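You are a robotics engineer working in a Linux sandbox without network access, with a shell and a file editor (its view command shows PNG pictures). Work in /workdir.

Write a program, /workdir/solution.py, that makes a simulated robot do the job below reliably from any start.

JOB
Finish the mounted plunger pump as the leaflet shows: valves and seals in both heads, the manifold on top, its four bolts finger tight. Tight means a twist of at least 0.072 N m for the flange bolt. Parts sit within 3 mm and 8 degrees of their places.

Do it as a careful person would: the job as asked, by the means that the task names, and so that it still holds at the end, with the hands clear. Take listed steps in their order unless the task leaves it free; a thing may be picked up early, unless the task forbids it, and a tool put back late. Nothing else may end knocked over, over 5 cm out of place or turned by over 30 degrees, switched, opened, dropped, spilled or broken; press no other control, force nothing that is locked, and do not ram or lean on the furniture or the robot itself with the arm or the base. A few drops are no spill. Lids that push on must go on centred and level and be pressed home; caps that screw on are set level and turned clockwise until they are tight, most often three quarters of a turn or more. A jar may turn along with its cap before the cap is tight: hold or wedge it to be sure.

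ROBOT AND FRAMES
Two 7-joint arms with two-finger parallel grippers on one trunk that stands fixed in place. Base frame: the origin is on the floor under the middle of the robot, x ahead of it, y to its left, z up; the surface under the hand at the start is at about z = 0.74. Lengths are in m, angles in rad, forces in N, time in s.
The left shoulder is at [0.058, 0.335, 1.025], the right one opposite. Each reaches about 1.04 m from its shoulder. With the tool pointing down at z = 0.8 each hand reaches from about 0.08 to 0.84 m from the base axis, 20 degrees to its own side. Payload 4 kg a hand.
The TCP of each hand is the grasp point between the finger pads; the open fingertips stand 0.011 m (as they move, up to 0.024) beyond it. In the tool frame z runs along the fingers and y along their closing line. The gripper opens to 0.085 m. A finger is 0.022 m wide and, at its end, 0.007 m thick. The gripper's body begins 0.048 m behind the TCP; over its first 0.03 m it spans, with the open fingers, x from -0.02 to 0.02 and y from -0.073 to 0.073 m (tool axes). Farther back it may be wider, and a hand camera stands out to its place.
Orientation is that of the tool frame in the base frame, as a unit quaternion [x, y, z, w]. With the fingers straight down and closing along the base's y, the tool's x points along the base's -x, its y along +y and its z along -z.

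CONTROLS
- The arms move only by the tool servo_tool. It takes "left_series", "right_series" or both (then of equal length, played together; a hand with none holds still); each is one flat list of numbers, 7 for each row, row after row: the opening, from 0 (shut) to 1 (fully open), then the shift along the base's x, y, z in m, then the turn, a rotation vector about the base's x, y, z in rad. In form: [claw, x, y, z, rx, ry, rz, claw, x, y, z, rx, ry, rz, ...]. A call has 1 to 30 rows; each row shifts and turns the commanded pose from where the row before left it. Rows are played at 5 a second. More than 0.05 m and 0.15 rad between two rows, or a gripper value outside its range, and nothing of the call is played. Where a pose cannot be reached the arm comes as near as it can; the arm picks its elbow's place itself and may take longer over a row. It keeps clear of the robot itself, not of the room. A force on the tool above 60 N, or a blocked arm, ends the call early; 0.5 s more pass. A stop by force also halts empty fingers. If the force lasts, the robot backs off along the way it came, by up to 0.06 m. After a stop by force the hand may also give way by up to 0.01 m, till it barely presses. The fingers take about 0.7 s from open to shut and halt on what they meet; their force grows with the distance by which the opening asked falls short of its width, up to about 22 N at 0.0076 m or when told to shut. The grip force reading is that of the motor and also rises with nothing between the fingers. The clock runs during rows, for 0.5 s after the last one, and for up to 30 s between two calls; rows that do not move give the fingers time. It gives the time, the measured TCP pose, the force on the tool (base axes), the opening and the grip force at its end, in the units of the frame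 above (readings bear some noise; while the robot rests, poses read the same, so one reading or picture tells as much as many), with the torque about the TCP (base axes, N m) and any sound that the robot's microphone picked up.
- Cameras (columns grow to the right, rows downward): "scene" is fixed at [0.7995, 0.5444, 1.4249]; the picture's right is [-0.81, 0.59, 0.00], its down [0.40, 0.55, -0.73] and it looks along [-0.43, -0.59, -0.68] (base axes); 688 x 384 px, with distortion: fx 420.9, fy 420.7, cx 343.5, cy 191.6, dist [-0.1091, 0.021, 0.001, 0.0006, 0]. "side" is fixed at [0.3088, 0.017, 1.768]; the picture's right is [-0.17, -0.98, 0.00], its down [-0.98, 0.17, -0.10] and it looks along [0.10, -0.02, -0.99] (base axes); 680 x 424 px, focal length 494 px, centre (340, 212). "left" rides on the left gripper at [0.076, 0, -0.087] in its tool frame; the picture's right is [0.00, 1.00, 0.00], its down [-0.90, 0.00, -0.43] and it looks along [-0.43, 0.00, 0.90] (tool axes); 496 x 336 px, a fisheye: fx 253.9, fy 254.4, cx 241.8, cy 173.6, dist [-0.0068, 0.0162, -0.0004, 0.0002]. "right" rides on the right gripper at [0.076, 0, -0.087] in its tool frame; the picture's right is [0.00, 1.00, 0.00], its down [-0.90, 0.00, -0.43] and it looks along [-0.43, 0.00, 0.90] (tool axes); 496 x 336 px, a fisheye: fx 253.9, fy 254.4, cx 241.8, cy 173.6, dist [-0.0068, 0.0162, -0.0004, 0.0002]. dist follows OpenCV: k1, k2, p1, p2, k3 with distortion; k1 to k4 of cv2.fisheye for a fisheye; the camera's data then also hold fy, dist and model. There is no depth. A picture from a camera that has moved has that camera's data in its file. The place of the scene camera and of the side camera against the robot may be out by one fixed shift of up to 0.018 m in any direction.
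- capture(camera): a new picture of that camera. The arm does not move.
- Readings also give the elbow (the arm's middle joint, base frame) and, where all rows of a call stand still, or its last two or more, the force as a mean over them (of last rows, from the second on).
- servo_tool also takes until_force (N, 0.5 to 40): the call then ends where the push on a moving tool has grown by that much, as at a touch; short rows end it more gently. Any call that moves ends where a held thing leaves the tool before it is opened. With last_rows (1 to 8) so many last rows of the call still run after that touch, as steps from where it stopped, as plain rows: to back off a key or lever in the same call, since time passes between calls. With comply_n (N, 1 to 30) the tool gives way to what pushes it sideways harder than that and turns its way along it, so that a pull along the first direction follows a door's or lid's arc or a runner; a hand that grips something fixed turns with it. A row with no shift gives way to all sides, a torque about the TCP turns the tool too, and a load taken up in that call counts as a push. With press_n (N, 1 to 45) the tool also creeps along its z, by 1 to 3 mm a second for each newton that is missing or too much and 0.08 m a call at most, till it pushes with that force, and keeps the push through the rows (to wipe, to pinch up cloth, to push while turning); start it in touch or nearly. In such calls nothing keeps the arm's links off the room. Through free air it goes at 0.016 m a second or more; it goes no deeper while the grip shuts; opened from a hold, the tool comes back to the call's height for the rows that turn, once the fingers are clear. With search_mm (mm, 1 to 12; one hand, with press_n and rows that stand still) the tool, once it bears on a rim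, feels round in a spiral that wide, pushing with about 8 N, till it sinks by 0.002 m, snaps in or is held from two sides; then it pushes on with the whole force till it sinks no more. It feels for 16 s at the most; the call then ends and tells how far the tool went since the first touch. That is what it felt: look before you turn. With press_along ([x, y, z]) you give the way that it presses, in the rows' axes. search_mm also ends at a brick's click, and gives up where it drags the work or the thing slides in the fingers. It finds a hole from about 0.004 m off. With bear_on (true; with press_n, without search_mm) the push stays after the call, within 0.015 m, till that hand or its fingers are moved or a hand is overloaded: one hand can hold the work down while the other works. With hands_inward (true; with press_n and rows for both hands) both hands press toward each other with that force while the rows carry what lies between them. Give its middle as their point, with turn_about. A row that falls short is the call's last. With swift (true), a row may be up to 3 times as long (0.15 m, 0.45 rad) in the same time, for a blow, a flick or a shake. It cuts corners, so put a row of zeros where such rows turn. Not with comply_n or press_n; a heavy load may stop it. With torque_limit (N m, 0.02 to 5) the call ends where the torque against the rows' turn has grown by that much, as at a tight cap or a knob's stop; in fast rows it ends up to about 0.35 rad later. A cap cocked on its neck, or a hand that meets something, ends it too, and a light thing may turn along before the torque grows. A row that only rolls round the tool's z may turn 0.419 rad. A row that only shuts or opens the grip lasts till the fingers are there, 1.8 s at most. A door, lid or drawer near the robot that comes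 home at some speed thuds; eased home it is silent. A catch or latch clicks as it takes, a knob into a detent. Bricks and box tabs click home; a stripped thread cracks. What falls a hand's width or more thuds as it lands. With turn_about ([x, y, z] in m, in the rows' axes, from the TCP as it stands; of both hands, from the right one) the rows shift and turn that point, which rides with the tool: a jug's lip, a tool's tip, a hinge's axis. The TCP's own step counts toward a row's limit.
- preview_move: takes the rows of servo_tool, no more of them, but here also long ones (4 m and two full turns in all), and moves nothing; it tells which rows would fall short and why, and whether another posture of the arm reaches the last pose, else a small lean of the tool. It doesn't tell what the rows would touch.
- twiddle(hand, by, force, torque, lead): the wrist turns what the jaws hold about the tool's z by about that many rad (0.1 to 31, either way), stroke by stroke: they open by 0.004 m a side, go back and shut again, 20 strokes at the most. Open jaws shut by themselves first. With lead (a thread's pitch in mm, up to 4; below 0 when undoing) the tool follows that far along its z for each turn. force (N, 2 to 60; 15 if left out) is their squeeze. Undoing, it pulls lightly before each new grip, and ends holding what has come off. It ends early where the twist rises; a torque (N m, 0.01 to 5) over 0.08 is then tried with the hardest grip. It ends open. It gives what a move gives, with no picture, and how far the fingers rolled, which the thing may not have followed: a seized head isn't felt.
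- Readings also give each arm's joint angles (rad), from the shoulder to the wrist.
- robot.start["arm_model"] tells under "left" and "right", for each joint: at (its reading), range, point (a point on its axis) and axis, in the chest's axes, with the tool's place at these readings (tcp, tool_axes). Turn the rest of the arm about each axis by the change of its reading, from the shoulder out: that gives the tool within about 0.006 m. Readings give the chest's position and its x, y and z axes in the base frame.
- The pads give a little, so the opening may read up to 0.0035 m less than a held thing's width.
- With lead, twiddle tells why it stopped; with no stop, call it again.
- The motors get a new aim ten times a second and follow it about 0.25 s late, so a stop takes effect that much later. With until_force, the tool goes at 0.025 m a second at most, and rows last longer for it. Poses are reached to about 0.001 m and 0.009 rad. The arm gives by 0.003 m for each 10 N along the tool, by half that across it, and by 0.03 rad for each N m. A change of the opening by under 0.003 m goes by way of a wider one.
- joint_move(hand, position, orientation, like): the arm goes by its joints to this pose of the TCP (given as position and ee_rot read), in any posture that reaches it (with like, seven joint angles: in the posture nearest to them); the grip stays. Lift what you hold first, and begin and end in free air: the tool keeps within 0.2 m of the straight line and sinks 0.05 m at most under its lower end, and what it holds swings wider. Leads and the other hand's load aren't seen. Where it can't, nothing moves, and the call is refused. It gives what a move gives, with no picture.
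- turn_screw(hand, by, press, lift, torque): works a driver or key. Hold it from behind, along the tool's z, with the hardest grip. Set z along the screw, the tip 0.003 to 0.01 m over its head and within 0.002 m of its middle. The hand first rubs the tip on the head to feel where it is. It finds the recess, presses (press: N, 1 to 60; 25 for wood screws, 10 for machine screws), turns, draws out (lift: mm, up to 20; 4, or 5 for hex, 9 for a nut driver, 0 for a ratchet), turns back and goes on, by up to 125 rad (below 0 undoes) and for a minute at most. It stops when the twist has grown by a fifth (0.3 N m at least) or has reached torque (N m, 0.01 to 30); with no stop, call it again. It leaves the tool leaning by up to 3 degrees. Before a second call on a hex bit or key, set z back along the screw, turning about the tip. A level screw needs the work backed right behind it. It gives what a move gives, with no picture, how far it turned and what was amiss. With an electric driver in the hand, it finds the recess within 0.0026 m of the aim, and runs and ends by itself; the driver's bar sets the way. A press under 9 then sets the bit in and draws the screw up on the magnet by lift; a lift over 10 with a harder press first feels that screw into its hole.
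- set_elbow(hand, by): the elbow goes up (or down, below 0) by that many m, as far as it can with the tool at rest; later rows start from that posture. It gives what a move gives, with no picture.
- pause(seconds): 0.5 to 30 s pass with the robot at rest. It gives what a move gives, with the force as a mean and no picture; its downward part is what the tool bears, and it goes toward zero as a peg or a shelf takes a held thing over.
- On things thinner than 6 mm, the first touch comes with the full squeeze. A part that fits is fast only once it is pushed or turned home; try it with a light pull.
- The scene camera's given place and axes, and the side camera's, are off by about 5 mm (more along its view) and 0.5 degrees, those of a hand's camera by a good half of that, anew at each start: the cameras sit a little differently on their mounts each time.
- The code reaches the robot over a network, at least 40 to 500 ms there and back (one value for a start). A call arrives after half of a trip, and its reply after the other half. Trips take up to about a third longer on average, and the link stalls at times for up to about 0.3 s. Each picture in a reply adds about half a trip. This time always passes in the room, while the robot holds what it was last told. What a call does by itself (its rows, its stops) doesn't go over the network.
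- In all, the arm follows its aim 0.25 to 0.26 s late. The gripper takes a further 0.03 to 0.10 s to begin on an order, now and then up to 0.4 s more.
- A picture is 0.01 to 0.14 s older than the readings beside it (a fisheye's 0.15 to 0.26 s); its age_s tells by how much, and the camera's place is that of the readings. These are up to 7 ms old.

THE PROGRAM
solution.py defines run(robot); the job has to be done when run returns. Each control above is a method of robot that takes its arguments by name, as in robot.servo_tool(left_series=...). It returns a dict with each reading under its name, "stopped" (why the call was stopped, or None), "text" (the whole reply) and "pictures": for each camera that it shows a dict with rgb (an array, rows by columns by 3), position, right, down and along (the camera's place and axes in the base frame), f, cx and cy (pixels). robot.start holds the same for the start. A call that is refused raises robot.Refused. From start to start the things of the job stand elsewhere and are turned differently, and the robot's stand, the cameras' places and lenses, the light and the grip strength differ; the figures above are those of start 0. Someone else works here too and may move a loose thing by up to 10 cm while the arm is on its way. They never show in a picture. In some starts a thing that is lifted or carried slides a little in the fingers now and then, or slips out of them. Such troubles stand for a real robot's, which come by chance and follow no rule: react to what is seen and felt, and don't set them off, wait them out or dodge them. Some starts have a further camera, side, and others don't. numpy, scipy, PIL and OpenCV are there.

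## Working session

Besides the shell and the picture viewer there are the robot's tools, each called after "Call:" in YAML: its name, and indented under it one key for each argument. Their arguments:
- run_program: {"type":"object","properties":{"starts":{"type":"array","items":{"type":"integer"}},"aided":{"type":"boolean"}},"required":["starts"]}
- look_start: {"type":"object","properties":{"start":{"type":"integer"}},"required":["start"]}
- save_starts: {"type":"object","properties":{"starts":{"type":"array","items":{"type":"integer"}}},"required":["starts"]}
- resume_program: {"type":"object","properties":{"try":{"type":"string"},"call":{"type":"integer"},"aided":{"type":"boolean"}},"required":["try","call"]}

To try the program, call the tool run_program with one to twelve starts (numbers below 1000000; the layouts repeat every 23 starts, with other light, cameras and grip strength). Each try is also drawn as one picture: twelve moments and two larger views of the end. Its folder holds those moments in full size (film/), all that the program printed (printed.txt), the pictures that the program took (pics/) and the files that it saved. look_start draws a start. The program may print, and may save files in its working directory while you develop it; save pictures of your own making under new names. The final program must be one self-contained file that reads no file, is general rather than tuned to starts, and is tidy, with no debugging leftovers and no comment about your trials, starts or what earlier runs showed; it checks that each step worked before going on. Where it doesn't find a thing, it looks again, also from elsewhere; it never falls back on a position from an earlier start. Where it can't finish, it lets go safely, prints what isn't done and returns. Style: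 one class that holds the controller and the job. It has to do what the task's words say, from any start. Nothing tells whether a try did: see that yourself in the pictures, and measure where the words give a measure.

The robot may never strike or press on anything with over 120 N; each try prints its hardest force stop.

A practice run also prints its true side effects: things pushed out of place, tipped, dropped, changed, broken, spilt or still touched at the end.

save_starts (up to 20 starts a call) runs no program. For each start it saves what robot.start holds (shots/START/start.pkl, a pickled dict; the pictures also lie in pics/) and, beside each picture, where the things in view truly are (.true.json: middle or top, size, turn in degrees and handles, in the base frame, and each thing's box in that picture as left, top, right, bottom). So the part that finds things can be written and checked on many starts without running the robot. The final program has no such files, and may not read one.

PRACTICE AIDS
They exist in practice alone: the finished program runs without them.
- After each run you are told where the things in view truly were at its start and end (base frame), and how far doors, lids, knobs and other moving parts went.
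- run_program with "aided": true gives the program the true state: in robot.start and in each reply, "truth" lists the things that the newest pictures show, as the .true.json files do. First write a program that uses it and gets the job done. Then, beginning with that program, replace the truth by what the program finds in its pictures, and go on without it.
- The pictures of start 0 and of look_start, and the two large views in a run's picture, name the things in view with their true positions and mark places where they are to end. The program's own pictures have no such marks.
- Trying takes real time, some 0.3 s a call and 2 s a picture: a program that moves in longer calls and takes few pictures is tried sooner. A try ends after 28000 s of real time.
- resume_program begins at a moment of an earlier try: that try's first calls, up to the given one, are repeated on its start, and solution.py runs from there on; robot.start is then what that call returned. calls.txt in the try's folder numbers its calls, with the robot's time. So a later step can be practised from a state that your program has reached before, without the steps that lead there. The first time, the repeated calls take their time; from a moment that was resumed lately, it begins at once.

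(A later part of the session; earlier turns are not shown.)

```bash
cd /workdir && sed -n 318,400p job.py
```

```text
    # ---- handling

    def plan(self, things, seats):
        """The cheapest way to take one of the things to one of the seats."""
        plans = []
        for thing in things:
            maps = self.maps(thing)
            plans += [plan_carry(thing, seat, maps, self.hands()) for seat in seats]
        return min(plans, key=lambda plan: plan.cost)

    def prepared(self, thing, planner):
        """What the planner makes of a thing once the hand that is to take it has looked at it from near."""
        plan = planner()
        if plan.cost < np.inf:
            self.locate(plan.grip.hand, thing, plan.pose[3])
        else:
            self.locate(nearer_hand(thing.pose), thing)
        return planner()

    def pick(self, plan):
        """Take the planned grip, and note where on the thing the fingers came to lie."""
        thing = plan.thing
        if plan.cost == np.inf:
            raise RuntimeError(f"the {NAMES[thing.kind]} cannot be reached")
        grip = plan.grip
        print('#plan', thing.kind.replace(' ', '_'), round(plan.cost, 2), plan.pose.round(3), *[v if isinstance(v, str) else f'{k[0]}{float(v):.3f}' for k, v in vars(grip).items()])
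        self.hover(grip.hand, grip.opening, plan.entry)
        if not is_still_there(*self.mounted([self.capture(grip.hand)]), thing, self.maps(thing)):
            raise RuntimeError(f"the {NAMES[thing.kind]} has been moved")
        way = [plan.pose] if np.allclose(plan.entry, plan.pose) else [plan.entry, plan.pose]
        arrived = all(np.linalg.norm(self.feel(goal, 4)) < 0.003 for goal in way)
        if arrived:
            self.set_opening(0.0)
        print('#at pick', ((self.pose(grip.hand) - plan.pose) * 1000).round(1), self.width())
        if not (arrived and self.holds(thing.kind)):
            self.set_opening(grip.opening)
            self.feel(np.r_[plan.entry[:2], self.pose(grip.hand)[2:]], 15)
            raise RuntimeError(f"the {NAMES[thing.kind]} is not between the fingers")
        pose = self.pose(grip.hand)
        grip.offset, _, height = turned(pose[:3] - thing.pose[:3], -pose[3])
        grip.depth = -height
        self.loose = [other for other in self.loose if other is not thing]
        self.held = plan

    def holds(self, kind):
        return -0.003 < self.width() - SIZES[kind].width < 0.004

    def release(self):
        self.set_opening(SIZES[self.held.thing.kind].width + 0.006)
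        self.held = None

    def lower(self, seat):
        """Carry the held thing over a seat and lower it till it meets something; returns the pose aimed at."""
        grip, maps = self.held.grip, self.maps()
        poses, costs = seat_poses(seat, grip, maps)
        costs = np.where(reach_slack(grip.hand, poses) > 0, np.minimum(costs, 20), np.inf)
        goal = poses[np.argmin(costs + effort(self.pose(grip.hand), poses))]
        self.travel(self.above(grip.hand, goal, maps), maps)
        if not self.holds(seat.kind):
            raise RuntimeError(f"the {NAMES[seat.kind]} slipped out of the fingers")
        self.feel(goal, 4)
        return goal

    def insert(self, seat):
        """Put the held thing into its seat, feeling for it where the thing comes down on the rim."""
        for search in (3, 6, 10):
            goal = self.lower(seat)
            print('#insert', ((self.pose(self.active) - goal) * 1000).round(1))
            if self.pose(self.active)[2] > goal[2] + 0.0025:
                r = self.still(3, press_n=4, search_mm=search, press_along=[0, 0, -1])
                print('#search', ((self.pose(self.active) - goal) * 1000).round(1), (r['stopped'] or '')[28:90])
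            if self.pose(self.active)[2] < goal[2] + 0.004:
                if seat.kind == "bolt":
                    seat.pose[3] = goal[3] - np.pi / 2 + np.pi / 6 * (self.width() > 0.0142)
                self.release()
                return
        raise RuntimeError(f"the {NAMES[seat.kind]} does not go in")

    def carry(self, plan):
        """Take a thing to its seat as planned; a fallen one is stood up on the way if the seat is for an upright one."""
        thing, seat = plan.thing, plan.seat
        self.pick(plan)
```

```bash
cd /workdir && cat geo.py
```

```text
# ---------------------------------------------------------------- shapes and clearance

def box(x0, x1, y0, y1):
    return np.array([(x0, y0), (x1, y0), (x1, y1), (x0, y1)], float)


def disc(radius, x=0.0, y=0.0):
    return arc(radius, 20, (x, y))[:, :2]


def solid(outline, top, underside=-1.0):
    """An upright prism on a convex outline; its heights count from the pose of the thing that it belongs to."""
    return Record(outline=outline, top=top, underside=underside)


def pump_solids():
    oval = cv2.convexHull(MANIFOLD_OUTLINE[:, :2].astype(np.float32))[:, 0]
    half = [(box(-0.063, 0.048, 0, 0.092), -0.073), (box(-0.037, 0.048, 0, 0.042), 0.005),
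            (box(0.013, 0.048, 0, 0.050), 0.005), (box(-0.116, -0.076, 0, 0.030), 0.005),
            (box(-0.116, -0.076, 0, 0.038), -0.012), (box(-0.126, -0.116, 0, 0.045), 0.016),
            (box(-0.017, 0.017, 0, 0.088), -0.007), (box(-0.024, 0.024, 0, 0.088), -0.014),
            (box(0, 0.036, 0, 0.100), -0.05), (box(-0.016, 0.016, 0, 0.140), -0.015, -0.054),
            (box(-0.050, 0, 0.080, 0.106), -0.015, -0.045), (box(-0.028, 0.028, 0.134, 0.154), -0.014, -0.054),
            (oval + (0, HEAD_OFFSET), 0.0, -0.012)]
    gearbox = np.array([(-0.076, -0.040), (-0.076, 0.032), (-0.068, 0.048), (-0.037, 0.048),
                        (-0.037, -0.063), (-0.050, -0.063)])
    hose = [solid(disc(0.008, x, np.interp(x, [-0.090, -0.070, -0.045, -0.020], [-0.088, -0.104, -0.116, -0.120])),
                  -0.039, -0.056) for x in np.linspace(-0.090, -0.020, 12)]
    return ([solid(outline * (1, side), *heights) for outline, *heights in half for side in (1, -1)] + hose
            + [solid(gearbox, 0.008), solid(disc(0.013, 0.023), 0.012), solid(disc(0.0115, *HOSE_END), -0.027, -0.049)])


def manifold_solids():
    oval = cv2.convexHull(MANIFOLD_OUTLINE[:, :2].astype(np.float32))[:, 0]
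    return [solid(oval + (0, HEAD_OFFSET), 0.0), solid(oval - (0, HEAD_OFFSET), 0.0),
            solid(box(-0.008, 0.008, KNOB, 0.159), 0.0), solid(disc(0.017, 0, KNOB), 0.024)]


SOLIDS = {kind: [solid(disc(part.radius), 0.0, -part.height - 0.001)] for kind, part in PARTS.items()}
SOLIDS.update({kind: [solid(box(-NECK, PARTS[part.upright].height - NECK, -part.width / 2, part.width / 2), 0.0)]
               for kind, part in FALLEN.items()})
SOLIDS.update(
    edges=[solid(box(*bounds), 0.0005) for bounds in ((-1, -0.294, -1, 1), (-1, 1, 0.59, 1.5), (-1, 1, -1.5, -0.59))],
    pump=pump_solids(), manifold=manifold_solids(), block=[solid(box(-0.046, 0.046, -0.046, 0.046), 0.0)],
    dish=[solid(disc(0.004, *point), 0.0) for point in arc(0.081, 120)[:, :2]] + [solid(disc(0.081), -0.009)],
    leaflet=[solid(box(x - 0.003, 0.196 - x, -0.215, 0.215), 2.75 * (x + 0.004)) for x in np.arange(0, 0.096, 0.004)],
    trunk=[solid(box(-0.2, 0.16, -0.45, 0.45), 1.0)])
MAP_CORNER, MAP_STEP, MAP_SIZE = np.array([0.05, -0.9]), 0.001, (1050, 1800)
MARGINS = {0: 8.0, 2: 3.0, 4: 1.0, 7: 0.3, 11: 0.0}  # sideways room in mm, and the cost of having no more


def painted(background, patches):
    """A map of the table on which each patch, an outline with a value, covers those before it."""
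    values = np.full(MAP_SIZE, background, np.float32)
    for outline, value in patches:
        corners = np.rint(16 * (outline - MAP_CORNER)[:, ::-1] / MAP_STEP).astype(np.int32)
        cv2.fillConvexPoly(values, corners, float(value), shift=4)
    return values


def height_maps(things):
    """For each margin, the height of whatever stands within that margin of a point of the table.

    The maps for routes and their stops also keep above any place that a loose part could have been moved to.
    The map "under" tells up to which height there is room beneath what hangs over.
    """
    prisms = [solid(turned(part.outline, thing.pose[3]) + thing.pose[:2], thing.pose[2] + part.top,
                    thing.pose[2] + part.underside) for thing in things for part in SOLIDS[thing.kind]]
    heights = painted(TABLE, [(part.outline, part.top) for part in sorted(prisms, key=lambda part: part.top)])
    under = painted(2.0, [(part.outline, part.underside) for part in sorted(prisms, key=lambda part: -part.underside)])
    maps = {"under": cv2.erode(under, cv2.getStructuringElement(cv2.MORPH_ELLIPSE, (5, 5)))}
    for margin in range(max(MARGINS) + 1):
        if margin in MARGINS:
            maps[margin] = heights
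        heights = cv2.dilate(heights, cv2.getStructuringElement((cv2.MORPH_RECT, cv2.MORPH_CROSS)[margin % 2], (3, 3)))
    return {**maps, "route": np.maximum(maps[7], LOOSE_TOP), "stop": np.maximum(maps[11], LOOSE_TOP)}


def map_index(points):
    index = np.clip(np.rint((points[..., :2] - MAP_CORNER) / MAP_STEP).astype(int), 0, np.subtract(MAP_SIZE, 1))
    return index[..., 0], index[..., 1]


def height_at(heights, points):
    return heights[map_index(points)]


def is_free(maps, points):
    """Whether all points lie above or beneath whatever stands there."""
    height = points[..., 2]
    beneath = (height > TABLE) & (height < height_at(maps["under"], points))
    return (beneath | (height > height_at(maps[2], points))).all()


@lru_cache
def side_points(kind, levels):
    """Points on the sides of an upright thing, in its own frame, at so many levels from its foot to its top."""
    rims = [(rim_points(part.outline, 0.008), height) for part in SOLIDS[kind]
            for height in np.linspace(-SIZES[kind].height, part.top, levels)]
    return np.vstack([np.c_[rim, np.full(len(rim), height)] for rim, height in rims])


def surface_points(thing):
    """Points on the sides of a thing where it stands, lifted just off the table."""
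    return turned(side_points(thing.kind, 4), thing.pose[3]) + thing.pose[:3] + (0, 0, 0.0005)


def gap_between(thing, other):
    """About how far apart two things are."""
    return np.linalg.norm(surface_points(thing)[:, None] - surface_points(other), axis=-1).min()


def hidden(heights, eyes, point):
    """Whether something stands between each eye and the point."""
    toward = eyes - point
    toward = toward / toward[..., 2:]
    line = point[..., None, :] + np.arange(0.004, 0.11, 0.006)[:, None] * toward[..., None, :]
    return (height_at(heights, line) > line[..., 2]).any(-1)


# ---------------------------------------------------------------- the arms
# A hand's pose is (x, y, z, yaw, tilt): the point between the fingertips, the turn about the vertical (not wrapped),
# and the lean about the closing line. At yaw 0 and tilt 0 the fingers point down and the camera is nearest the robot.

def tool_axes(pose):
    cy, sy, ct, st = np.cos(pose[..., 3]), np.sin(pose[..., 3]), np.cos(pose[..., 4]), np.sin(pose[..., 4])
    return np.stack([np.stack([-ct * cy, -ct * sy, -st], -1), np.stack([-sy, cy, 0 * cy], -1),
                     np.stack([st * cy, st * sy, -ct], -1)], -1)


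def raised(pose, by):
    return pose + np.multiply.outer(by, (0, 0, 1, 0, 0))


def wrist_offset(hand, poses):
    return poses[..., :3] - (TIP + 0.3095) * tool_axes(poses)[..., 2] - SHOULDER[hand]


def reach_slack(hand, poses):
    """How far (m) each pose lies within the arm's reach and away from the other, parked arm; below 0 it does not."""
    fingers, wrist = tool_axes(poses)[..., 2], wrist_offset(hand, poses)
    level, span = np.hypot(wrist[..., 0], wrist[..., 1]), np.linalg.norm(wrist, axis=-1)
    bearing = np.arctan2(wrist[..., 1], wrist[..., 0])
    roll = SIDE[hand] * (poses[..., 3] - bearing)
    pitch = np.arctan2(wrist[..., 2], level) - np.arccos(np.clip((span ** 2 - 0.0782) / (0.6288 * span), -1, 1))
    forearm = np.stack([np.cos(pitch) * np.cos(bearing), np.cos(pitch) * np.sin(bearing), np.sin(pitch)], -1)
    bend = np.arccos((forearm * fingers).sum(-1))
    across = np.minimum(SIDE[hand] * poses[..., 1], SIDE[hand] * (wrist[..., 1] + SHOULDER[hand][1]))
    return np.min([0.712 - span, level - 0.2, across + 0.27,
                   0.1 * (roll - 0.05), 0.1 * (5.55 - roll), 0.1 * (1.98 - bend)], 0)


def nearer_hand(point):
    return "left" if point[1] > 0 else "right"


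def yaw_choices(hand, first, degrees):
    """Yaws so many degrees apart over all that the wrist may roll through."""
    yaws = wrapped(first) + np.radians(np.arange(-720, 721, degrees))
    return yaws[(SIDE[hand] * yaws > -1.4) & (SIDE[hand] * yaws < 6.4)]


def rim_points(corners, spacing):
    """Points along the edges of a polygon."""
    return np.vstack([np.linspace(a, b, int(np.linalg.norm(b - a) / spacing) + 2)[1:]
                      for a, b in zip(corners, np.roll(corners, 1, 0))])


def slab_points(profile, x0, x1, spacing):
    """Points on the rim of a slab that has the profile (y, z) from x0 to x1."""
    rim = rim_points(np.array(profile, float), spacing)
    return np.vstack([np.c_[np.full(len(rim), x), rim] for x in np.linspace(x0, x1, int((x1 - x0) / spacing) + 2)])


@lru_cache
def gripper_points(opening):
    """Points on the gripper, its camera and the wrist, in tool axes from the point between the fingertips."""
    h = opening / 2
    finger = np.vstack([
        slab_points([(h, 0), (h + 0.0075, 0), (h + 0.008, -0.016), (h + 0.015, -0.022), (h + 0.022, -0.04),
                     (h, -0.04)], -0.011, 0.011, 0.007),
        slab_points([(h + 0.001, -0.039), (h + 0.014, -0.039), (0.022, -0.1), (0.007, -0.1)], -0.0198, 0.0198, 0.012),
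        slab_points([(h + 0.014, -0.042), (h + 0.027, -0.045), (h + 0.031, -0.051), (0.065, -0.09), (0.065, -0.105),
                     (0.03, -0.105)], -0.014, 0.014, 0.01)])
    wrist = [np.c_[disc(radius), np.full(20, z)] for z, radius in
             [(-0.102, 0.0375), (-0.13, 0.0375), *((z, 0.05) for z in np.arange(-0.16, -0.34, -0.03))]]
    return np.vstack([finger, finger * (1, -1, 1), *wrist,
                      slab_points(box(-0.03, 0.03, -0.102, -0.072), -0.02, 0.02, 0.015),
                      slab_points(box(-0.022, 0.022, -0.159, -0.094), 0.04, 0.115, 0.02)])


def finger_tips(opening):
    points = gripper_points(opening)
    return points[points[:, 2] > -0.01]


def body_points(poses, body):
    return body @ tool_axes(poses).swapaxes(-1, -2) + poses[:, None, :3]


def headroom(heights, poses, body):
    """For each pose, the least height of the body's points over what stands below them."""
    points = body_points(np.atleast_2d(poses), body)
    return (points[..., 2] - height_at(heights, points)).min(1)


def lift_needed(maps, poses, body):
    """How far each pose has to rise before the hand may travel sideways."""
    return np.maximum(0.012 - headroom(maps["stop"], poses, body), 0)


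def pose_costs(hand, poses, body, load, maps):
    """Cost of working at each pose and leaving it upward with the load: tight spots and full stretch cost more."""
    costs = np.full(len(poses), np.inf)
    ok = np.flatnonzero(reach_slack(hand, poses) > 0)
    ok = ok[headroom(maps[0], poses[ok], body[::9]) > 0.0004]
    for margin, cost in MARGINS.items():
        ok = ok[headroom(maps[margin], poses[ok], body) > 0.0004]
        costs[ok] = cost
    ok = np.flatnonzero(costs < np.inf)
    above = raised(poses[ok], lift_needed(maps, poses[ok], np.vstack([body, load])))
    slack = np.minimum(reach_slack(hand, poses[ok]), reach_slack(hand, above))
    costs[ok] += np.where(slack > 0, np.maximum(0.02 - slack, 0) * 50, np.inf)
    return costs


def between(stops, step, turn):
    """Poses along straight lines through the stops, no further apart than step and turn."""
    legs = []
    for start, end in zip(stops[:-1], stops[1:]):
        count = int(max(np.linalg.norm((end - start)[:3]) / step, np.linalg.norm((end - start)[3:]) / turn)) + 1
        legs.append(np.linspace(start, end, count + 1)[1:])
    return legs


def find_route(hand, start, goal, body, maps):
    """The shortest of a few ways from start to goal that stays in reach and clear of everything, or None."""
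    def up_to(pose, height):
        steps = raised(pose, np.linspace(0, max(height - pose[2], 0), 12))
        return steps[max(np.cumprod(reach_slack(hand, steps) > 0.002).sum() - 1, 0)]

    middle = (start[:2] + goal[:2]) / 2
    home = np.array([0.42, 0.2 * SIDE[hand]])
    spots = [point + share * (home - point) for point in (start[:2], middle, goal[:2]) for share in (0, 0.3, 0.6, 1)]
    routes = [[start, goal]]
    for height in TABLE + np.array([0.06, 0.10, 0.13, 0.16, 0.19, 0.23, 0.29]):
        first, last = up_to(start, height), up_to(goal, height)
        routes.append([start, first, last, goal])
        routes += [[start, first, np.r_[spot, height, start[3:]], np.r_[spot, height, goal[3:]], last, goal]
                   for spot in spots]
    routes.sort(key=lambda stops: np.linalg.norm(np.diff(stops, axis=0)[:, :3], axis=1).sum() + 0.02 * len(stops))
    allowance = min(reach_slack(hand, start), 0) - 0.001
    for stops in routes:
        path = np.vstack(between(stops, 0.012, 0.08))
        if (reach_slack(hand, path).min() > allowance and headroom(maps["route"], path[::4], body).min() > 0.006
                and headroom(maps["route"], path, body).min() > 0.006):
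            return [stop for stop, before in zip(stops[1:], stops) if np.abs(stop - before).max() > 1e-6]
    return None


def look_poses(hand, point, maps, body, near, eyes, farther):
    """Free poses from which the hand's camera sees the point, best first.

    Good ones are close, steep, little turned from the pose near, and well apart from the eyes that saw it before.
    """
    yaw, tilt, back, aside, distance = (values.ravel() for values in np.meshgrid(
        yaw_choices(hand, near[3], 20), (-0.25, 0, 0.25, 0.5),
        (-0.05, 0.15, 0.35), (-0.6, -0.3, 0, 0.3, 0.6), farther + np.array([0.15, 0.18, 0.21, 0.25, 0.3, 0.36])))
    poses = np.c_[np.zeros((len(yaw), 3)), yaw, tilt]
    axes = tool_axes(poses)
    ray = np.einsum("nij,nj->ni", axes, np.c_[-np.sin(back) * np.cos(aside), np.sin(aside), np.cos(back) * np.cos(aside)])
    eye = point - distance[:, None] * ray
    poses[:, :3] = eye - axes @ CAMERA
    costs = 10 * distance + 8 * (1 + ray[:, 2]) + 0.4 * np.abs(yaw - near[3]) + np.abs(tilt - near[4]) + 0.5 * aside ** 2
    for other in eyes:
        costs += 8 * np.maximum(0.5 - np.arccos(np.clip(ray @ (point - other) / np.linalg.norm(point - other), -1, 1)), 0)
    ok = np.flatnonzero((reach_slack(hand, poses) > 0.005) & (ray[:, 2] < -0.6))
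    costs[ok] += 5 * hidden(maps[0], eye[ok], point) + 2 * hidden(maps[7], eye[ok], point + (0, 0, 0.002))
    ok = ok[np.argsort(costs[ok])]
    for begin in range(0, len(ok), 60):
        batch = poses[ok[begin:begin + 60]]
        yield from batch[lift_needed(maps, batch, body) == 0]


# ---------------------------------------------------------------- grips
# A grip tells how a hand holds an upright thing: the hand's tilt, its turn against the thing, the offset of the
# fingertips from the thing's middle along the hand's heading, their depth below its top, and the opening to come with.

def grip_poses(top, grip, yaws):
    yaws = np.atleast_1d(yaws)
    return np.c_[top[0] + grip.offset * np.cos(yaws), top[1] + grip.offset * np.sin(yaws),
                 np.full(len(yaws), top[2] - grip.depth), yaws, np.full(len(yaws), grip.tilt)]


def load_points(kind, grip):
    """Points on the underside of a held thing, in tool axes from the point between the fingertips."""
    pose = grip_poses(np.zeros(3), grip, grip.turn)[0]
    return (side_points(kind, 1) - pose[:3]) @ tool_axes(pose)


def grips(kind, hands, degrees, gaps, holds):
    """Grips for each hand, tilt either way, gap beside the thing and hold (turn, offset, depth, cost), best first."""
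    tilts = np.radians(sorted({side * angle for angle in degrees for side in (1, -1)}))
    return sorted((Record(hand=hand, tilt=tilt, turn=turn, offset=offset, depth=depth,
                          opening=SIZES[kind].width + 2 * gap, cost=cost + 5 * abs(tilt) + 150 * (0.007 - gap))
                   for hand, tilt, gap, (turn, offset, depth, cost) in product(hands, tilts, gaps, holds)),
                  key=lambda grip: grip.cost)


def tube_holds(spots, weight):
    """Holds across the manifold's tube at these distances from its point of balance."""
    return [(side * np.pi / 2, side * (MANIFOLD.balance + spot), MANIFOLD.depth, weight * abs(spot))
            for side in (1, -1) for spot in spots]


def fallen_holds(kind):
    """Holds across a fallen part with the hand heading toward its foot or its top, the lowest first."""
    return [(turn, 0.005 * np.cos(turn), SIZES[kind].height - lift, 100 * lift)
            for turn in (0, np.pi) for lift in (0.003, 0.0055, 0.0085, 0.0105)]


def carrying_grips(kind, hands):
    if kind == "manifold":
        return grips(kind, hands, (0, 8, 15, 22), (0.007, 0.004), tube_holds((0, 0.012, -0.008), 60))
    if kind in FALLEN:
        return grips(kind, hands, (0, 15, 30), (0.007, 0.004), fallen_holds(kind))
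    depth = SIZES[kind].depth
    holds = [(np.pi / 2, offset, deep, 200 * abs(offset) + 300 * (depth - deep))
             for offset in (0, 0.005, -0.005) for deep in (depth, 0.004 if kind == "seal" else 0.006)]
    return grips(kind, hands, (0, 8, 15, 22, 30, 38, 45), (0.007, 0.004), holds)


def righting_grips(kind, hands):
    """Grips on a fallen part whose fingers slant toward its foot: tilting the hand the other way stands it up."""
    return [grip for grip in grips(kind, hands, (38, 52), (0.007, 0.004), fallen_holds(kind))
            if grip.tilt * np.cos(grip.turn) > 0]


def righted(kind, grip):
    """What a righting grip is to the part once that stands."""
    size, side = FALLEN[kind], np.sign(grip.tilt)
    return Record(hand=grip.hand, tilt=grip.tilt - side * size.rise, turn=np.pi / 2,
                  offset=side * (size.height / 2 - grip.depth), depth=NECK + side * grip.offset)


def sliding_grips(kind, hands):
    if kind == "manifold":
        return grips(kind, hands, (0, 15, 30), (0.007,), tube_holds((0, 0.025, -0.02, 0.05, -0.045, 0.075, 0.1), 20))
    holds = [(0.0, offset, SIZES[kind].height - 0.0115, 200 * abs(offset)) for offset in (0, 0.002, -0.002)]
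    return grips(kind, hands, (0, 30, 45, 55, 64), (0.005, 0.0025), holds) if kind in ("blue", "white") else []


def pick_poses(thing, grip, maps):
    """Poses at which the grip can be taken, and their costs."""
    size, square = SIZES[thing.kind], thing.pose[3] + grip.turn
    poses = grip_poses(thing.pose, grip, yaw_choices(grip.hand, square, size.step))
    costs = pose_costs(grip.hand, poses, gripper_points(grip.opening), load_points(thing.kind, grip), maps)
    costs[headroom(maps[0], poses, finger_tips(size.width + 0.002)) < 0] = np.inf
    if thing.kind == "bolt":
        costs += 4 * np.abs(wrapped(poses[:, 3] - square, np.pi / 3))
    if thing.kind == "manifold" and thing.pose[2] < LOOSE_TOP:
        sides = surface_points(thing)
        costs += min((cost for margin, cost in MARGINS.items()
                      if margin and height_at(maps[margin], sides).max() < KERB + 0.001), default=np.inf)
    return poses, costs


def seat_poses(seat, grip, maps):
    """Poses at which the held thing is in its seat, or as deep as the fingertips allow, and their costs."""
    size = SIZES[seat.kind]
    poses = grip_poses(seat.pose, grip, yaw_choices(grip.hand, seat.pose[3] + grip.turn, max(size.step, 10)))
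    poses[:, 2] = np.maximum(poses[:, 2], seat.floor + 0.001 + 0.011 * abs(np.sin(grip.tilt)))
    return poses, pose_costs(grip.hand, poses, gripper_points(size.width + 0.006), load_points(seat.kind, grip), maps)


def effort(start, poses):
    """Cost of the way from start to each of the poses."""
    return 0.1 * np.abs(poses[:, 3] - start[3]) + np.linalg.norm(poses[:, :3] - start[:3], axis=1)


def plan_carry(thing, seat, maps, hands):
    """The cheapest grip with which one of the hands takes the thing to the seat, with the pose to take it at."""
    best = Record(cost=np.inf, thing=thing, seat=seat)
    righting = thing.kind in FALLEN and seat.kind in PARTS
    for grip in (righting_grips if righting else carrying_grips)(thing.kind, hands):
        if grip.cost >= best.cost:
            break
        picks, costs = pick_poses(thing, grip, maps)
        if costs.min() == np.inf:
            continue
        seats, seat_costs = seat_poses(seat, righted(thing.kind, grip) if righting else grip, maps)
        costs += grip.cost + effort(hands[grip.hand], picks)
        costs += (seat_costs + 0.1 * np.abs(seats[:, 3] - picks[:, 3:4])).min(1)
        if costs.min() < best.cost:
            pose = picks[costs.argmin()]
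            best = Record(cost=costs.min(), thing=thing, seat=seat, grip=grip, entry=pose, pose=pose)
    return best


def awkwardness(thing, maps):
    """The cost of taking a thing with the plainest grips, or of righting a fallen one."""
    plain = righting_grips(thing.kind, SIDE) if thing.kind in FALLEN else carrying_grips(thing.kind, SIDE)[:4]
    return min(pick_poses(thing, grip, maps)[1].min() for grip in plain)


def free_places(kind, near, maps, avoid):
    """A few seats on bare table near a point, away from the points to avoid, where a thing is easily taken again."""
    bare = np.uint8(maps[0] < TABLE + 0.001)
    bare[map_index(np.reshape(avoid, (-1, 3)))] = 0
    room = MAP_STEP * cv2.distanceTransform(bare, cv2.DIST_L2, 3)
    spots = grid((*near[:2], TABLE + SIZES[kind].rest), 0.36, 0.03).reshape(-1, 3)
    places = []
    for yaw in np.radians(np.arange(0, 360, 360 if kind in PARTS else 15)):
        gaps = height_at(room, spots[:, None] + turned(side_points(kind, 1), yaw)).min(1)
        costs = 5 * np.linalg.norm(spots[:, :2] - near[:2], axis=1) - 40 * np.minimum(gaps, 0.08) + 3 * spots[:, 0]
        places += [Record(kind=kind, pose=np.r_[spot, yaw], floor=TABLE, cost=cost)
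                   for spot, cost in zip(spots[gaps > 0.015], costs[gaps > 0.015])]
    places = sorted(places, key=lambda place: place.cost)[:80]
    return sorted(places, key=lambda place: place.cost + awkwardness(place, maps))[:8]


def free_shifts(thing, maps):
    """Ways to slide a thing over the table to where it is easily gripped: cost, direction and shift, best first."""
    shifts, sides = [], surface_points(thing)
    for length, direction in product((0.025, 0.04, 0.06, 0.08), np.radians(np.arange(0, 360, 5))):
        shift = turned([length, 0, 0], direction)
        if is_free(maps, sides + np.arange(0.004, length + 0.004, 0.004)[:, None, None] * shift / length):
            moved = Record(kind=thing.kind, pose=thing.pose + np.r_[shift, 0])
            shifts.append((awkwardness(moved, maps) + 20 * length, direction, shift))
    return sorted(shifts, key=lambda shift: shift[0])


def plan_slide(thing, maps, hands):
    """The cheapest way to slide a thing out of a tight spot.

    The hand comes down on the manifold and draws it aside; it reaches for a valve along the table and draws it back.
    """
    best, choices = Record(cost=np.inf, thing=thing), sliding_grips(thing.kind, hands)
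    across = thing.kind == "manifold"
    for later, direction, shift in free_shifts(thing, maps) if choices else []:
        for grip in choices:
            if later + grip.cost >= best.cost:
                break
            yaws = yaw_choices(grip.hand, *((thing.pose[3] + grip.turn, 360) if across else (direction, 180)))
            poses, body = grip_poses(thing.pose, grip, yaws), gripper_points(grip.opening)
            poses = poses[reach_slack(grip.hand, poses) > 0]
            poses = poses[np.array([is_free(maps, points) for points in body_points(poses, body)], bool)]
            if not len(poses):
                continue
            ends = poses + np.r_[shift, 0, 0]
            entries = poses if across else ends
            costs = np.maximum(*(pose_costs(grip.hand, at, body, body[:0], maps) for at in (entries, ends)))
            costs += later + grip.cost + effort(hands[grip.hand], poses)
            for cost, entry, pose, end in zip(costs, entries, poses, ends):
                if cost < best.cost and is_free(maps, body_points(np.linspace(pose, end, 20), body)):
                    best = Record(cost=cost, thing=thing, grip=grip, entry=entry, pose=pose, shift=shift)
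    return best


def low_points(plan):
    """Where the hand comes down among the loose things on its way to a planned grip."""
    points = body_points(np.linspace(plan.entry, plan.pose, 5), gripper_points(plan.grip.opening))
    return points[points[..., 2] < LOOSE_TOP + 0.01]


def plan_touch(point, opening, maps, hands):
    """The hand and the upright pose in which its fingertips rest on a point."""
    best = Record(cost=np.inf)
    for hand, start in hands.items():
        poses = grip_poses(point, Record(offset=0.0, depth=-0.001, tilt=0.0), yaw_choices(hand, start[3], 10))
        body = gripper_points(opening)
        costs = pose_costs(hand, poses, body, body[:0], maps) + effort(start, poses)
        if costs.min() < best.cost:
            best = Record(cost=costs.min(), hand=hand, pose=raised(poses[costs.argmin()], -0.001))
    return best


def plan_strokes(bolt, maps):
    """The hand, the pose to begin each stroke at, and the stroke (whole flats, clockwise) for turning a bolt."""
    best = Record(cost=np.inf)
    for hand in SIDE:
        square = bolt.pose[3] + np.pi / 2
        yaws = yaw_choices(hand, square, 10)
        poses = grip_poses(bolt.pose, Record(offset=0.0, depth=0.0065, tilt=0.0), yaws)
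        costs = pose_costs(hand, poses, gripper_points(PARTS["bolt"].width + 0.009), np.zeros((0, 3)), maps)
        for first, flats in product(np.flatnonzero(np.abs(wrapped(yaws - square, np.pi / 3)) < 0.01), (3, 2, 1)):
            if first >= 6 * flats:
                cost = costs[first - 6 * flats:first + 1].max() + 3 / flats + abs(bolt.pose[1] - SHOULDER[hand][1])
                cost += 0.02 * abs(yaws[first])
                if cost < best.cost:
                    best = Record(cost=cost, hand=hand, pose=poses[first], stroke=flats * np.pi / 3)
    return best


def is_seated(pose, seat):
    """Whether a part at that pose lies well within what its seat allows."""
    swing = HEAD_OFFSET * abs(wrapped(pose[3] - seat.pose[3])) if seat.kind == "manifold" else 0
    return np.linalg.norm((pose - seat.pose)[:2]) + swing < 0.0028 and abs(pose[2] - seat.pose[2]) < 0.0018
```

```bash
cd /workdir && cat vis.py
```

```text
from functools import lru_cache, partial
from itertools import product
from types import SimpleNamespace as Record

import cv2
import numpy as np
from scipy.ndimage import map_coordinates
from scipy.optimize import least_squares
from scipy.spatial.transform import Rotation

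TABLE = 0.740
FLANGE = TABLE + 0.081
HEAD_OFFSET = 0.121
HOLE_OFFSET = 0.0271
HOSE_END = (-0.096, -0.083)
KNOB = -0.176
KERB = TABLE + 0.006
LOOSE_TOP = TABLE + 0.05
BLOCK_TOP = TABLE + 0.028
BLOCK_HOLES = [(x, y) for x in (0.024, -0.024) for y in (0.024, -0.024)]

# Sizes of the things to fit. width: between the jaws; depth: of the fingertips below the top; rest: height of the top
# over the table; seat and rim: heights of the top, and of the rim that it enters, over the head flanges;
# step: between the yaws at which it can be gripped.
PARTS = {
    "blue": Record(radius=0.0074, height=0.020, width=0.0148, depth=0.010, rest=0.020, seat=-0.008, rim=0.0, step=5),
    "white": Record(radius=0.0084, height=0.019, width=0.0168, depth=0.0095, rest=0.019, seat=0.011, rim=0.0, step=5),
    "seal": Record(radius=0.0124, height=0.005, width=0.025, depth=0.0055, rest=0.016, seat=0.005, rim=0.011, step=5),
    "bolt": Record(radius=0.0072, height=0.042, width=0.0133, depth=0.011, rest=0.042, seat=0.041, rim=0.024, step=5),
}
MANIFOLD = Record(height=0.024, width=0.015, depth=0.014, rest=0.024, seat=0.024, rim=0.011, step=360, balance=-0.038)
# Parts that lie on their side. Their pose is over a point NECK from their top end, with x toward their foot.
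# pieces: colour, length and radius of each; rise: the angle that stands them up.
FALLEN = {
    "fallen blue": Record(upright="blue", width=0.0148, height=0.0148, rest=0.0148, step=360, rise=np.pi / 2,
                          pieces=[("blue", 0.012, 0.0074), ("brass", 0.008, 0.0074)]),
    "fallen white": Record(upright="white", width=0.0168, height=0.0168, rest=0.0168, step=360, rise=np.pi / 2,
                           pieces=[("white", 0.012, 0.0084), ("brass", 0.007, 0.0084)]),
    "fallen bolt": Record(upright="bolt", width=0.014, height=0.013, rest=0.013, step=360, rise=np.radians(85),
                          pieces=[("bolt", 0.010, 0.0072), ("bolt", 0.032, 0.004)]),
}
NECK = 0.005
SIZES = {**PARTS, **FALLEN, "manifold": MANIFOLD}
PITCH = 0.00125
THREAD = 0.008
TWIST = 0.15

SIDE = {"left": 1, "right": -1}
SHOULDER = {hand: np.array([0.06, 0.33 * side, 1.025]) for hand, side in SIDE.items()}
TIP = 0.024
CAMERA = np.array([0.076, 0.0, -0.087 - TIP])
STROKE = 0.085


def upright(kind):
    return FALLEN[kind].upright if kind in FALLEN else kind


def turned(points, yaw):
    """Points (or directions) turned about the vertical; only x and y change."""
    points = np.array(points, float)
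    c, s = np.cos(yaw), np.sin(yaw)
    points[..., :2] = points[..., :2] @ np.array([[c, s], [-s, c]])
    return points


def wrapped(angle, period=2 * np.pi):
    return (angle + period / 2) % period - period / 2


def ramp(values, low, high):
    return np.clip((values - low) / (high - low), 0, 1)


def make_view(picture, hand, opening):
    u, _, vt = np.linalg.svd(np.array([picture[k] for k in ("right", "down", "along")]).T)
    rgb = picture["rgb"].astype(np.float32)
    rows, cols = np.indices(rgb.shape[:2])
    aside = np.abs(cols - picture["cx"])
    clear = (rows < 190) | (aside > 110 + 1.3 * (rows - 190)) | ((rows < 275) & (aside < 850 * opening - 3))
    clear &= np.hypot(rows - picture["cy"], cols - picture["cx"]) < 270
    red, green, blue = np.moveaxis(rgb + 4, -1, 0)
    wooden = clear & (red > 1.15 * green) & (red < 1.8 * green) & (green > 1.2 * blue) & (green > 40)
    wood = np.median(rgb[wooden], 0) if wooden.sum() > 500 else (150, 110, 75)
    return Record(
        hand=hand, tone=np.log((rgb + 4) / np.add(wood, 4)).astype(np.float32),
        soft=cv2.GaussianBlur(16 * np.sqrt(rgb + 4), (0, 0), 0.7), clear=clear.astype(np.float32),
        eye=np.array(picture["position"], float), axes=u @ vt, focal=np.array([picture["f"], picture["fy"]]),
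        centre=np.array([picture["cx"], picture["cy"]]), dist=np.array(picture["dist"], float))


def remounted(view, mount):
    """The view with its camera shifted and turned, in its own axes, by the six numbers of mount."""
    moved = Record(**vars(view))
    moved.eye = view.eye + view.axes @ mount[:3]
    moved.axes = view.axes @ Rotation.from_rotvec(mount[3:]).as_matrix()
    return moved


def project(view, points):
    local = (points - view.eye) @ view.axes
    radius = np.hypot(local[..., 0], local[..., 1]) + 1e-12
    angle = np.arctan2(radius, local[..., 2])
    bent = angle * np.polyval([*view.dist[::-1], 1.0], angle * angle)
    return local[..., :2] * (bent / radius)[..., None] * view.focal + view.centre


def grid(centre, half, step):
    """Points of a level plane through centre: rows run along x, columns along y."""
    half = np.broadcast_to(half, 2)
    x, y = (centre[i] + step * np.arange(-round(half[i] / step), round(half[i] / step) + 1) for i in (0, 1))
    return np.stack(np.broadcast_arrays(x[:, None], y[None], centre[2]), -1)


def plane_pixels(view, plane):
    """Pixels of a grid's points, interpolated between every fourth of them."""
    rows, cols = plane.shape[:2]
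    corner, step = plane[0, 0], plane[1, 0, 0] - plane[0, 0, 0]
    x, y = (corner[i] + step * (4 * np.arange(-1, n // 4 + 2) + 1.5) for i, n in enumerate((rows, cols)))
    coarse = project(view, np.stack(np.broadcast_arrays(x[:, None], y[None], corner[2]), -1))
    return cv2.resize(coarse.astype(np.float32), None, fx=4, fy=4)[4:rows + 4, 4:cols + 4]


def sample(image, pixels):
    return cv2.remap(image, pixels.astype(np.float32), None, cv2.INTER_CUBIC)


def sight(view, plane, pixels):
    """How well the view shows each point of a plane: 0 where it does not, more when near and from above."""
    height = view.eye[2] - plane[0, 0, 2]
    squared = (plane[:, :1, 0] - view.eye[0]) ** 2 + (plane[:1, :, 1] - view.eye[1]) ** 2 + height ** 2
    squared = squared.astype(np.float32)
    return (sample(view.clear, pixels) > 0.9) * (float(height) ** 2 / squared) ** 2 / np.sqrt(squared)


def edge_field(view, plane):
    """Edge directions on a plane as complex numbers of doubled angle, and how well the view shows each point."""
    pixels = plane_pixels(view, plane)
    image = sample(view.soft, pixels)
    scale = view.focal[0] * (plane[1, 0, 0] - plane[0, 0, 0]) / (view.eye[2] - plane[0, 0, 2])
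    dx = cv2.Sobel(image, cv2.CV_32F, 0, 1, scale=1 / 8)
    dy = cv2.Sobel(image, cv2.CV_32F, 1, 0, scale=1 / 8)
    xx, yy, xy = (cv2.transform(a * b, np.ones((1, 3))) for a, b in ((dx, dx), (dy, dy), (dx, dy)))
    return (xx - yy + 2j * xy) / (xx + yy + float(6 * scale) ** 2), sight(view, plane, pixels)


def match(field, outline, step):
    """How well the edges around each point of the field follow the outline: 1 at best, 0 by chance."""
    reach = int(np.abs(outline[:, :2]).max() / step) + 2
    kernel = np.zeros((2 * reach + 1, 2 * reach + 1), np.complex64)
    index = np.rint(outline[:, :2] / step).astype(int) + reach
    np.add.at(kernel, (index[:, 0], index[:, 1]), (outline[:, 2] + 1j * outline[:, 3]) ** 2 / len(outline))
    return sum(cv2.filter2D(np.ascontiguousarray(part(field)), -1, np.ascontiguousarray(part(kernel)),
                            borderType=cv2.BORDER_CONSTANT) for part in (np.real, np.imag))


def arc(radius, count, centre=(0, 0), start=0.0, end=2 * np.pi):
    """Outline of an arc. An outline has a row x, y, normal x, normal y for each point."""
    angle = start + (np.arange(count) + 0.5) / count * (end - start)
    normal = np.c_[np.cos(angle), np.sin(angle)]
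    return np.c_[np.array(centre) + radius * normal, normal]


def oval_flange(waist, end, hole):
    """Outline of a two-bolt flange whose holes lie along x."""
    slant = np.arccos((waist - end) / HOLE_OFFSET)
    normal = np.array([np.cos(slant), np.sin(slant)])
    side = np.linspace(waist * normal, end * normal + (HOLE_OFFSET, 0), 14)
    quarter = np.vstack([arc(hole, 10, (HOLE_OFFSET, 0), 0, np.pi), arc(end, 7, (HOLE_OFFSET, 0), 0, slant),
                         arc(waist, 3, (0, 0), slant, np.pi / 2), np.c_[side, np.tile(normal, (14, 1))]])
    return np.vstack([quarter * (a, b, a, b) for a in (1, -1) for b in (1, -1)])


def both_ends(outline):
    return np.vstack([outline + (0, side * HEAD_OFFSET, 0, 0) for side in (1, -1)])


def flange_middles(pose):
    """The middles of the two flanges of the pump or the manifold at that pose."""
    return pose[:3] + turned([(0, -HEAD_OFFSET, 0), (0, HEAD_OFFSET, 0)], pose[3])


def polygon(corners, apothem):
    """Outline of a regular polygon with one flat facing x."""
    along = np.linspace(-0.8, 0.8, 48 // corners) * apothem * np.tan(np.pi / corners)
    flat = np.c_[np.full_like(along, apothem), along, np.ones_like(along), np.zeros_like(along)]
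    return np.vstack([spun(flat, 2 * np.pi * k / corners) for k in range(corners)])


def spun(outline, yaw):
    return np.c_[turned(outline[:, :2], yaw), turned(outline[:, 2:], yaw)]


MANIFOLD_OUTLINE = oval_flange(0.0174, 0.0092, 0.00435)
HEAD_OUTLINE = np.vstack([MANIFOLD_OUTLINE, arc(0.0088, 40)])
BLOCK_OUTLINE = np.vstack([polygon(4, 0.045), *(arc(0.0046, 12, hole) for hole in BLOCK_HOLES)])


def mean_edge_field(views, plane):
    fields, weights = zip(*(edge_field(view, plane) for view in views))
    return sum(f * w for f, w in zip(fields, weights)) / (sum(weights) + 0.7)


def placed(outline, pose):
    """Points and normals of an outline laid level at pose (x, y, z, yaw)."""
    flat = np.zeros((len(outline), 1))
    return turned(np.c_[outline[:, :2], flat], pose[3]) + pose[:3], turned(np.c_[outline[:, 2:], flat], pose[3])


def find_flange_pair(views, outline, centre, half):
    """Best pose of two flanges a head's distance apart on the plane through centre, and its score."""
    step = 0.0015
    plane = grid(centre, half, step)
    field = mean_edge_field(views, plane)
    rim = int(HEAD_OFFSET / step) + 1
    rows, cols = field.shape
    best = (None, -1.0)
    for coarse in np.radians(np.arange(-90, 90, 5)):
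        single = match(field, spun(outline, coarse), step)
        single = np.pad(cv2.dilate(single, np.ones((3, 3))), rim)
        for yaw in coarse + np.radians(np.arange(-3, 3.1, 1)):
            shift = np.rint(turned([0, HEAD_OFFSET / step], yaw)).astype(int)
            a, b = (single[i:i + rows, j:j + cols] for i, j in (rim + shift, rim - shift))
            _, score, _, (col, row) = cv2.minMaxLoc(a + b + np.minimum(a, b))
            if score / 3 > best[1]:
                best = (np.r_[plane[row, col], yaw], score / 3)
    return best


def find_edges(view, points, normals, reach):
    """The colour edge nearest to each point along its normal: its pixel, the normal in the picture, its weight."""
    pixels = project(view, points)
    tangent = project(view, points + 1e-4 * turned(normals, np.pi / 2)) - pixels
    across = np.c_[tangent[:, 1], -tangent[:, 0]] / np.linalg.norm(tangent, axis=1)[:, None]
    steps = np.arange(-reach - 1, reach + 1.01, 0.25)
    lines = pixels[:, None] + steps[:, None] * across[:, None]
    colours = np.stack([map_coordinates(view.soft[..., c], [lines[..., 1], lines[..., 0]], order=1)
                        for c in range(3)], -1)
    slope = np.linalg.norm(colours[:, 4:] - colours[:, :-4], axis=-1)
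    before, here, after = slope[:, :-2], slope[:, 1:-1], slope[:, 2:]
    steps = steps[3:-3]
    merit = ((here >= after) & (here > before)) * np.sqrt(here) * np.exp(-0.5 * (steps / reach) ** 2)
    pick = np.arange(len(points)), merit.argmax(1)
    a, b, c = before[pick], here[pick], after[pick]
    offset = steps[pick[1]] + 0.25 * np.clip(0.5 * (a - c) / (a - 2 * b + c - 1e-9), -1, 1)
    visible = sample(view.clear, pixels[None])[0] > 0.9
    return pixels + offset[:, None] * across, across, visible * (merit.max(1) > 0) * b / (b + 8)


def fit_edges(scene, guess, spread, reaches):
    """Adjust the numbers of guess till the outlines follow the edges in the pictures.

    scene(numbers) gives (view, points, normals) for each picture; spread tells how far each number may be off.
    Returns the numbers and, for each picture, which outline points have found their edge.
    """
    guess, spread = np.array(guess, float), np.array(spread, float)
    change = np.zeros(len(guess))

    def misses(trial, edges):
        return [((project(view, points) - pixels) * across).sum(1)
                for (view, points, _), (pixels, across, _) in zip(scene(guess + trial * spread), edges)]

    def residuals(trial, edges):
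        return np.concatenate([miss * edge[2] for miss, edge in zip(misses(trial, edges), edges)])

    for reach in reaches:
        edges = [find_edges(*item, reach) for item in scene(guess + change * spread)]
        for _ in range(3):
            miss = residuals(change, edges)
            jacobian = np.stack([(residuals(change + 1e-3 * unit, edges) - miss) / 1e-3
                                 for unit in np.eye(len(guess))], 1)
            weighted = jacobian.T / (1 + (5 * miss / reach) ** 2)
            change -= np.linalg.solve(weighted @ jacobian + np.eye(len(guess)), weighted @ miss + change)
    found = [(np.abs(miss) < 0.8) & (edge[2] > 0.25) for miss, edge in zip(misses(change, edges), edges)]
    return guess + change * spread, found


def calibrate(views, pump):
    """Fit the pump's pose and both cameras' mounts: first to the middles of the two heads, then to their edges.

    Returns the pose, the mounts, and for each view the share of the better seen head's edges that fit.
    """
    def heads(numbers):
        return flange_middles(np.r_[numbers[:2], FLANGE, numbers[2]])

    def mounts(numbers):
        return {"left": numbers[3:9], "right": numbers[9:]}

    def misses(numbers):
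        return np.concatenate([(numbers - guess) / spread, *(
            project(remounted(view, mounts(numbers)[view.hand]), heads(numbers)[end]) - pixel
            for view, end, pixel in middles)])

    def scene(numbers):
        points, normals = placed(both_ends(HEAD_OUTLINE), np.r_[numbers[:2], FLANGE, numbers[2]])
        return [(remounted(view, mounts(numbers)[view.hand]), points, normals) for view in views]

    guess = np.r_[pump[[0, 1, 3]], np.zeros(12)]
    spread = np.array([0.01, 0.01, 0.03] + 2 * [0.003, 0.003, 0.005, 0.005, 0.005, 0.005])
    middles = []
    for view, (end, head) in product(views, enumerate(heads(guess))):
        seen, score = find_outline([view], HEAD_OUTLINE, head, 0.05, [pump[3]], 0.001)
        if score > 0.3:
            middles.append((view, end, project(view, seen[:3])))
    rough = least_squares(misses, guess, x_scale=spread, loss="cauchy", f_scale=3).x
    numbers, found = fit_edges(scene, rough, spread, (4, 3, 2, 1.5))
    return np.r_[numbers[:2], FLANGE, numbers[2]], mounts(numbers), np.reshape(found, (len(views), 2, -1)).mean(2).max(1)


def mean_tone(views, plane):
    """The colour of a plane's points against that of the wood (logarithms of red, green and blue)."""
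    total, weights = 0.0, 1e-3
    for view in views:
        pixels = plane_pixels(view, plane)
        weight = sight(view, plane, pixels)[..., None]
        total, weights = total + weight * sample(view.tone, pixels), weights + weight
    return total / weights


def find_outline(views, outline, centre, half, yaws, step=0.0015):
    """Best pose of an outline on the plane through centre, and its score."""
    plane = grid(centre, half, step)
    field = mean_edge_field(views, plane)
    peaks = [cv2.minMaxLoc(match(field, spun(outline, yaw), step)) for yaw in yaws]
    best = np.argmax([peak[1] for peak in peaks])
    col, row = peaks[best][3]
    return np.r_[plane[row, col], yaws[best]], peaks[best][1]


def find_leaflet(views, centre, half):
    """Pose of the leaflet's front edge, where paper begins behind wood, and its score."""
    step = 0.004
    plane = grid(centre, half, step)
    tone = mean_tone(views, plane)
    paper = np.minimum(ramp(tone[..., 2], 0.3, 0.6), ramp(tone[..., 2] - tone[..., 0], 0.15, 0.3))
    best = (None, -1.0)
    for yaw in np.radians(np.arange(-60, 61, 1.5)):
        x, y, _ = np.moveaxis(turned(grid((0, 0, 0), 0.27, step), -yaw), -1, 0)
        inside = np.abs(y) < 0.21
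        behind, before = inside & (x > 0) & (x < 0.016), inside & (x < 0) & (x > -0.016)
        beside = ~inside & (np.abs(y) < 0.26) & (x > 0) & (x < 0.016)
        kernel = behind / behind.sum() - before / before.sum() - 0.5 * beside / beside.sum()
        scores = cv2.filter2D(paper, -1, kernel, borderType=cv2.BORDER_CONSTANT) * (plane[..., 0] > centre[0])
        _, score, _, (col, row) = cv2.minMaxLoc(scores)
        if score > best[1]:
            best = (np.r_[plane[row, col], yaw], score)
    return best
```

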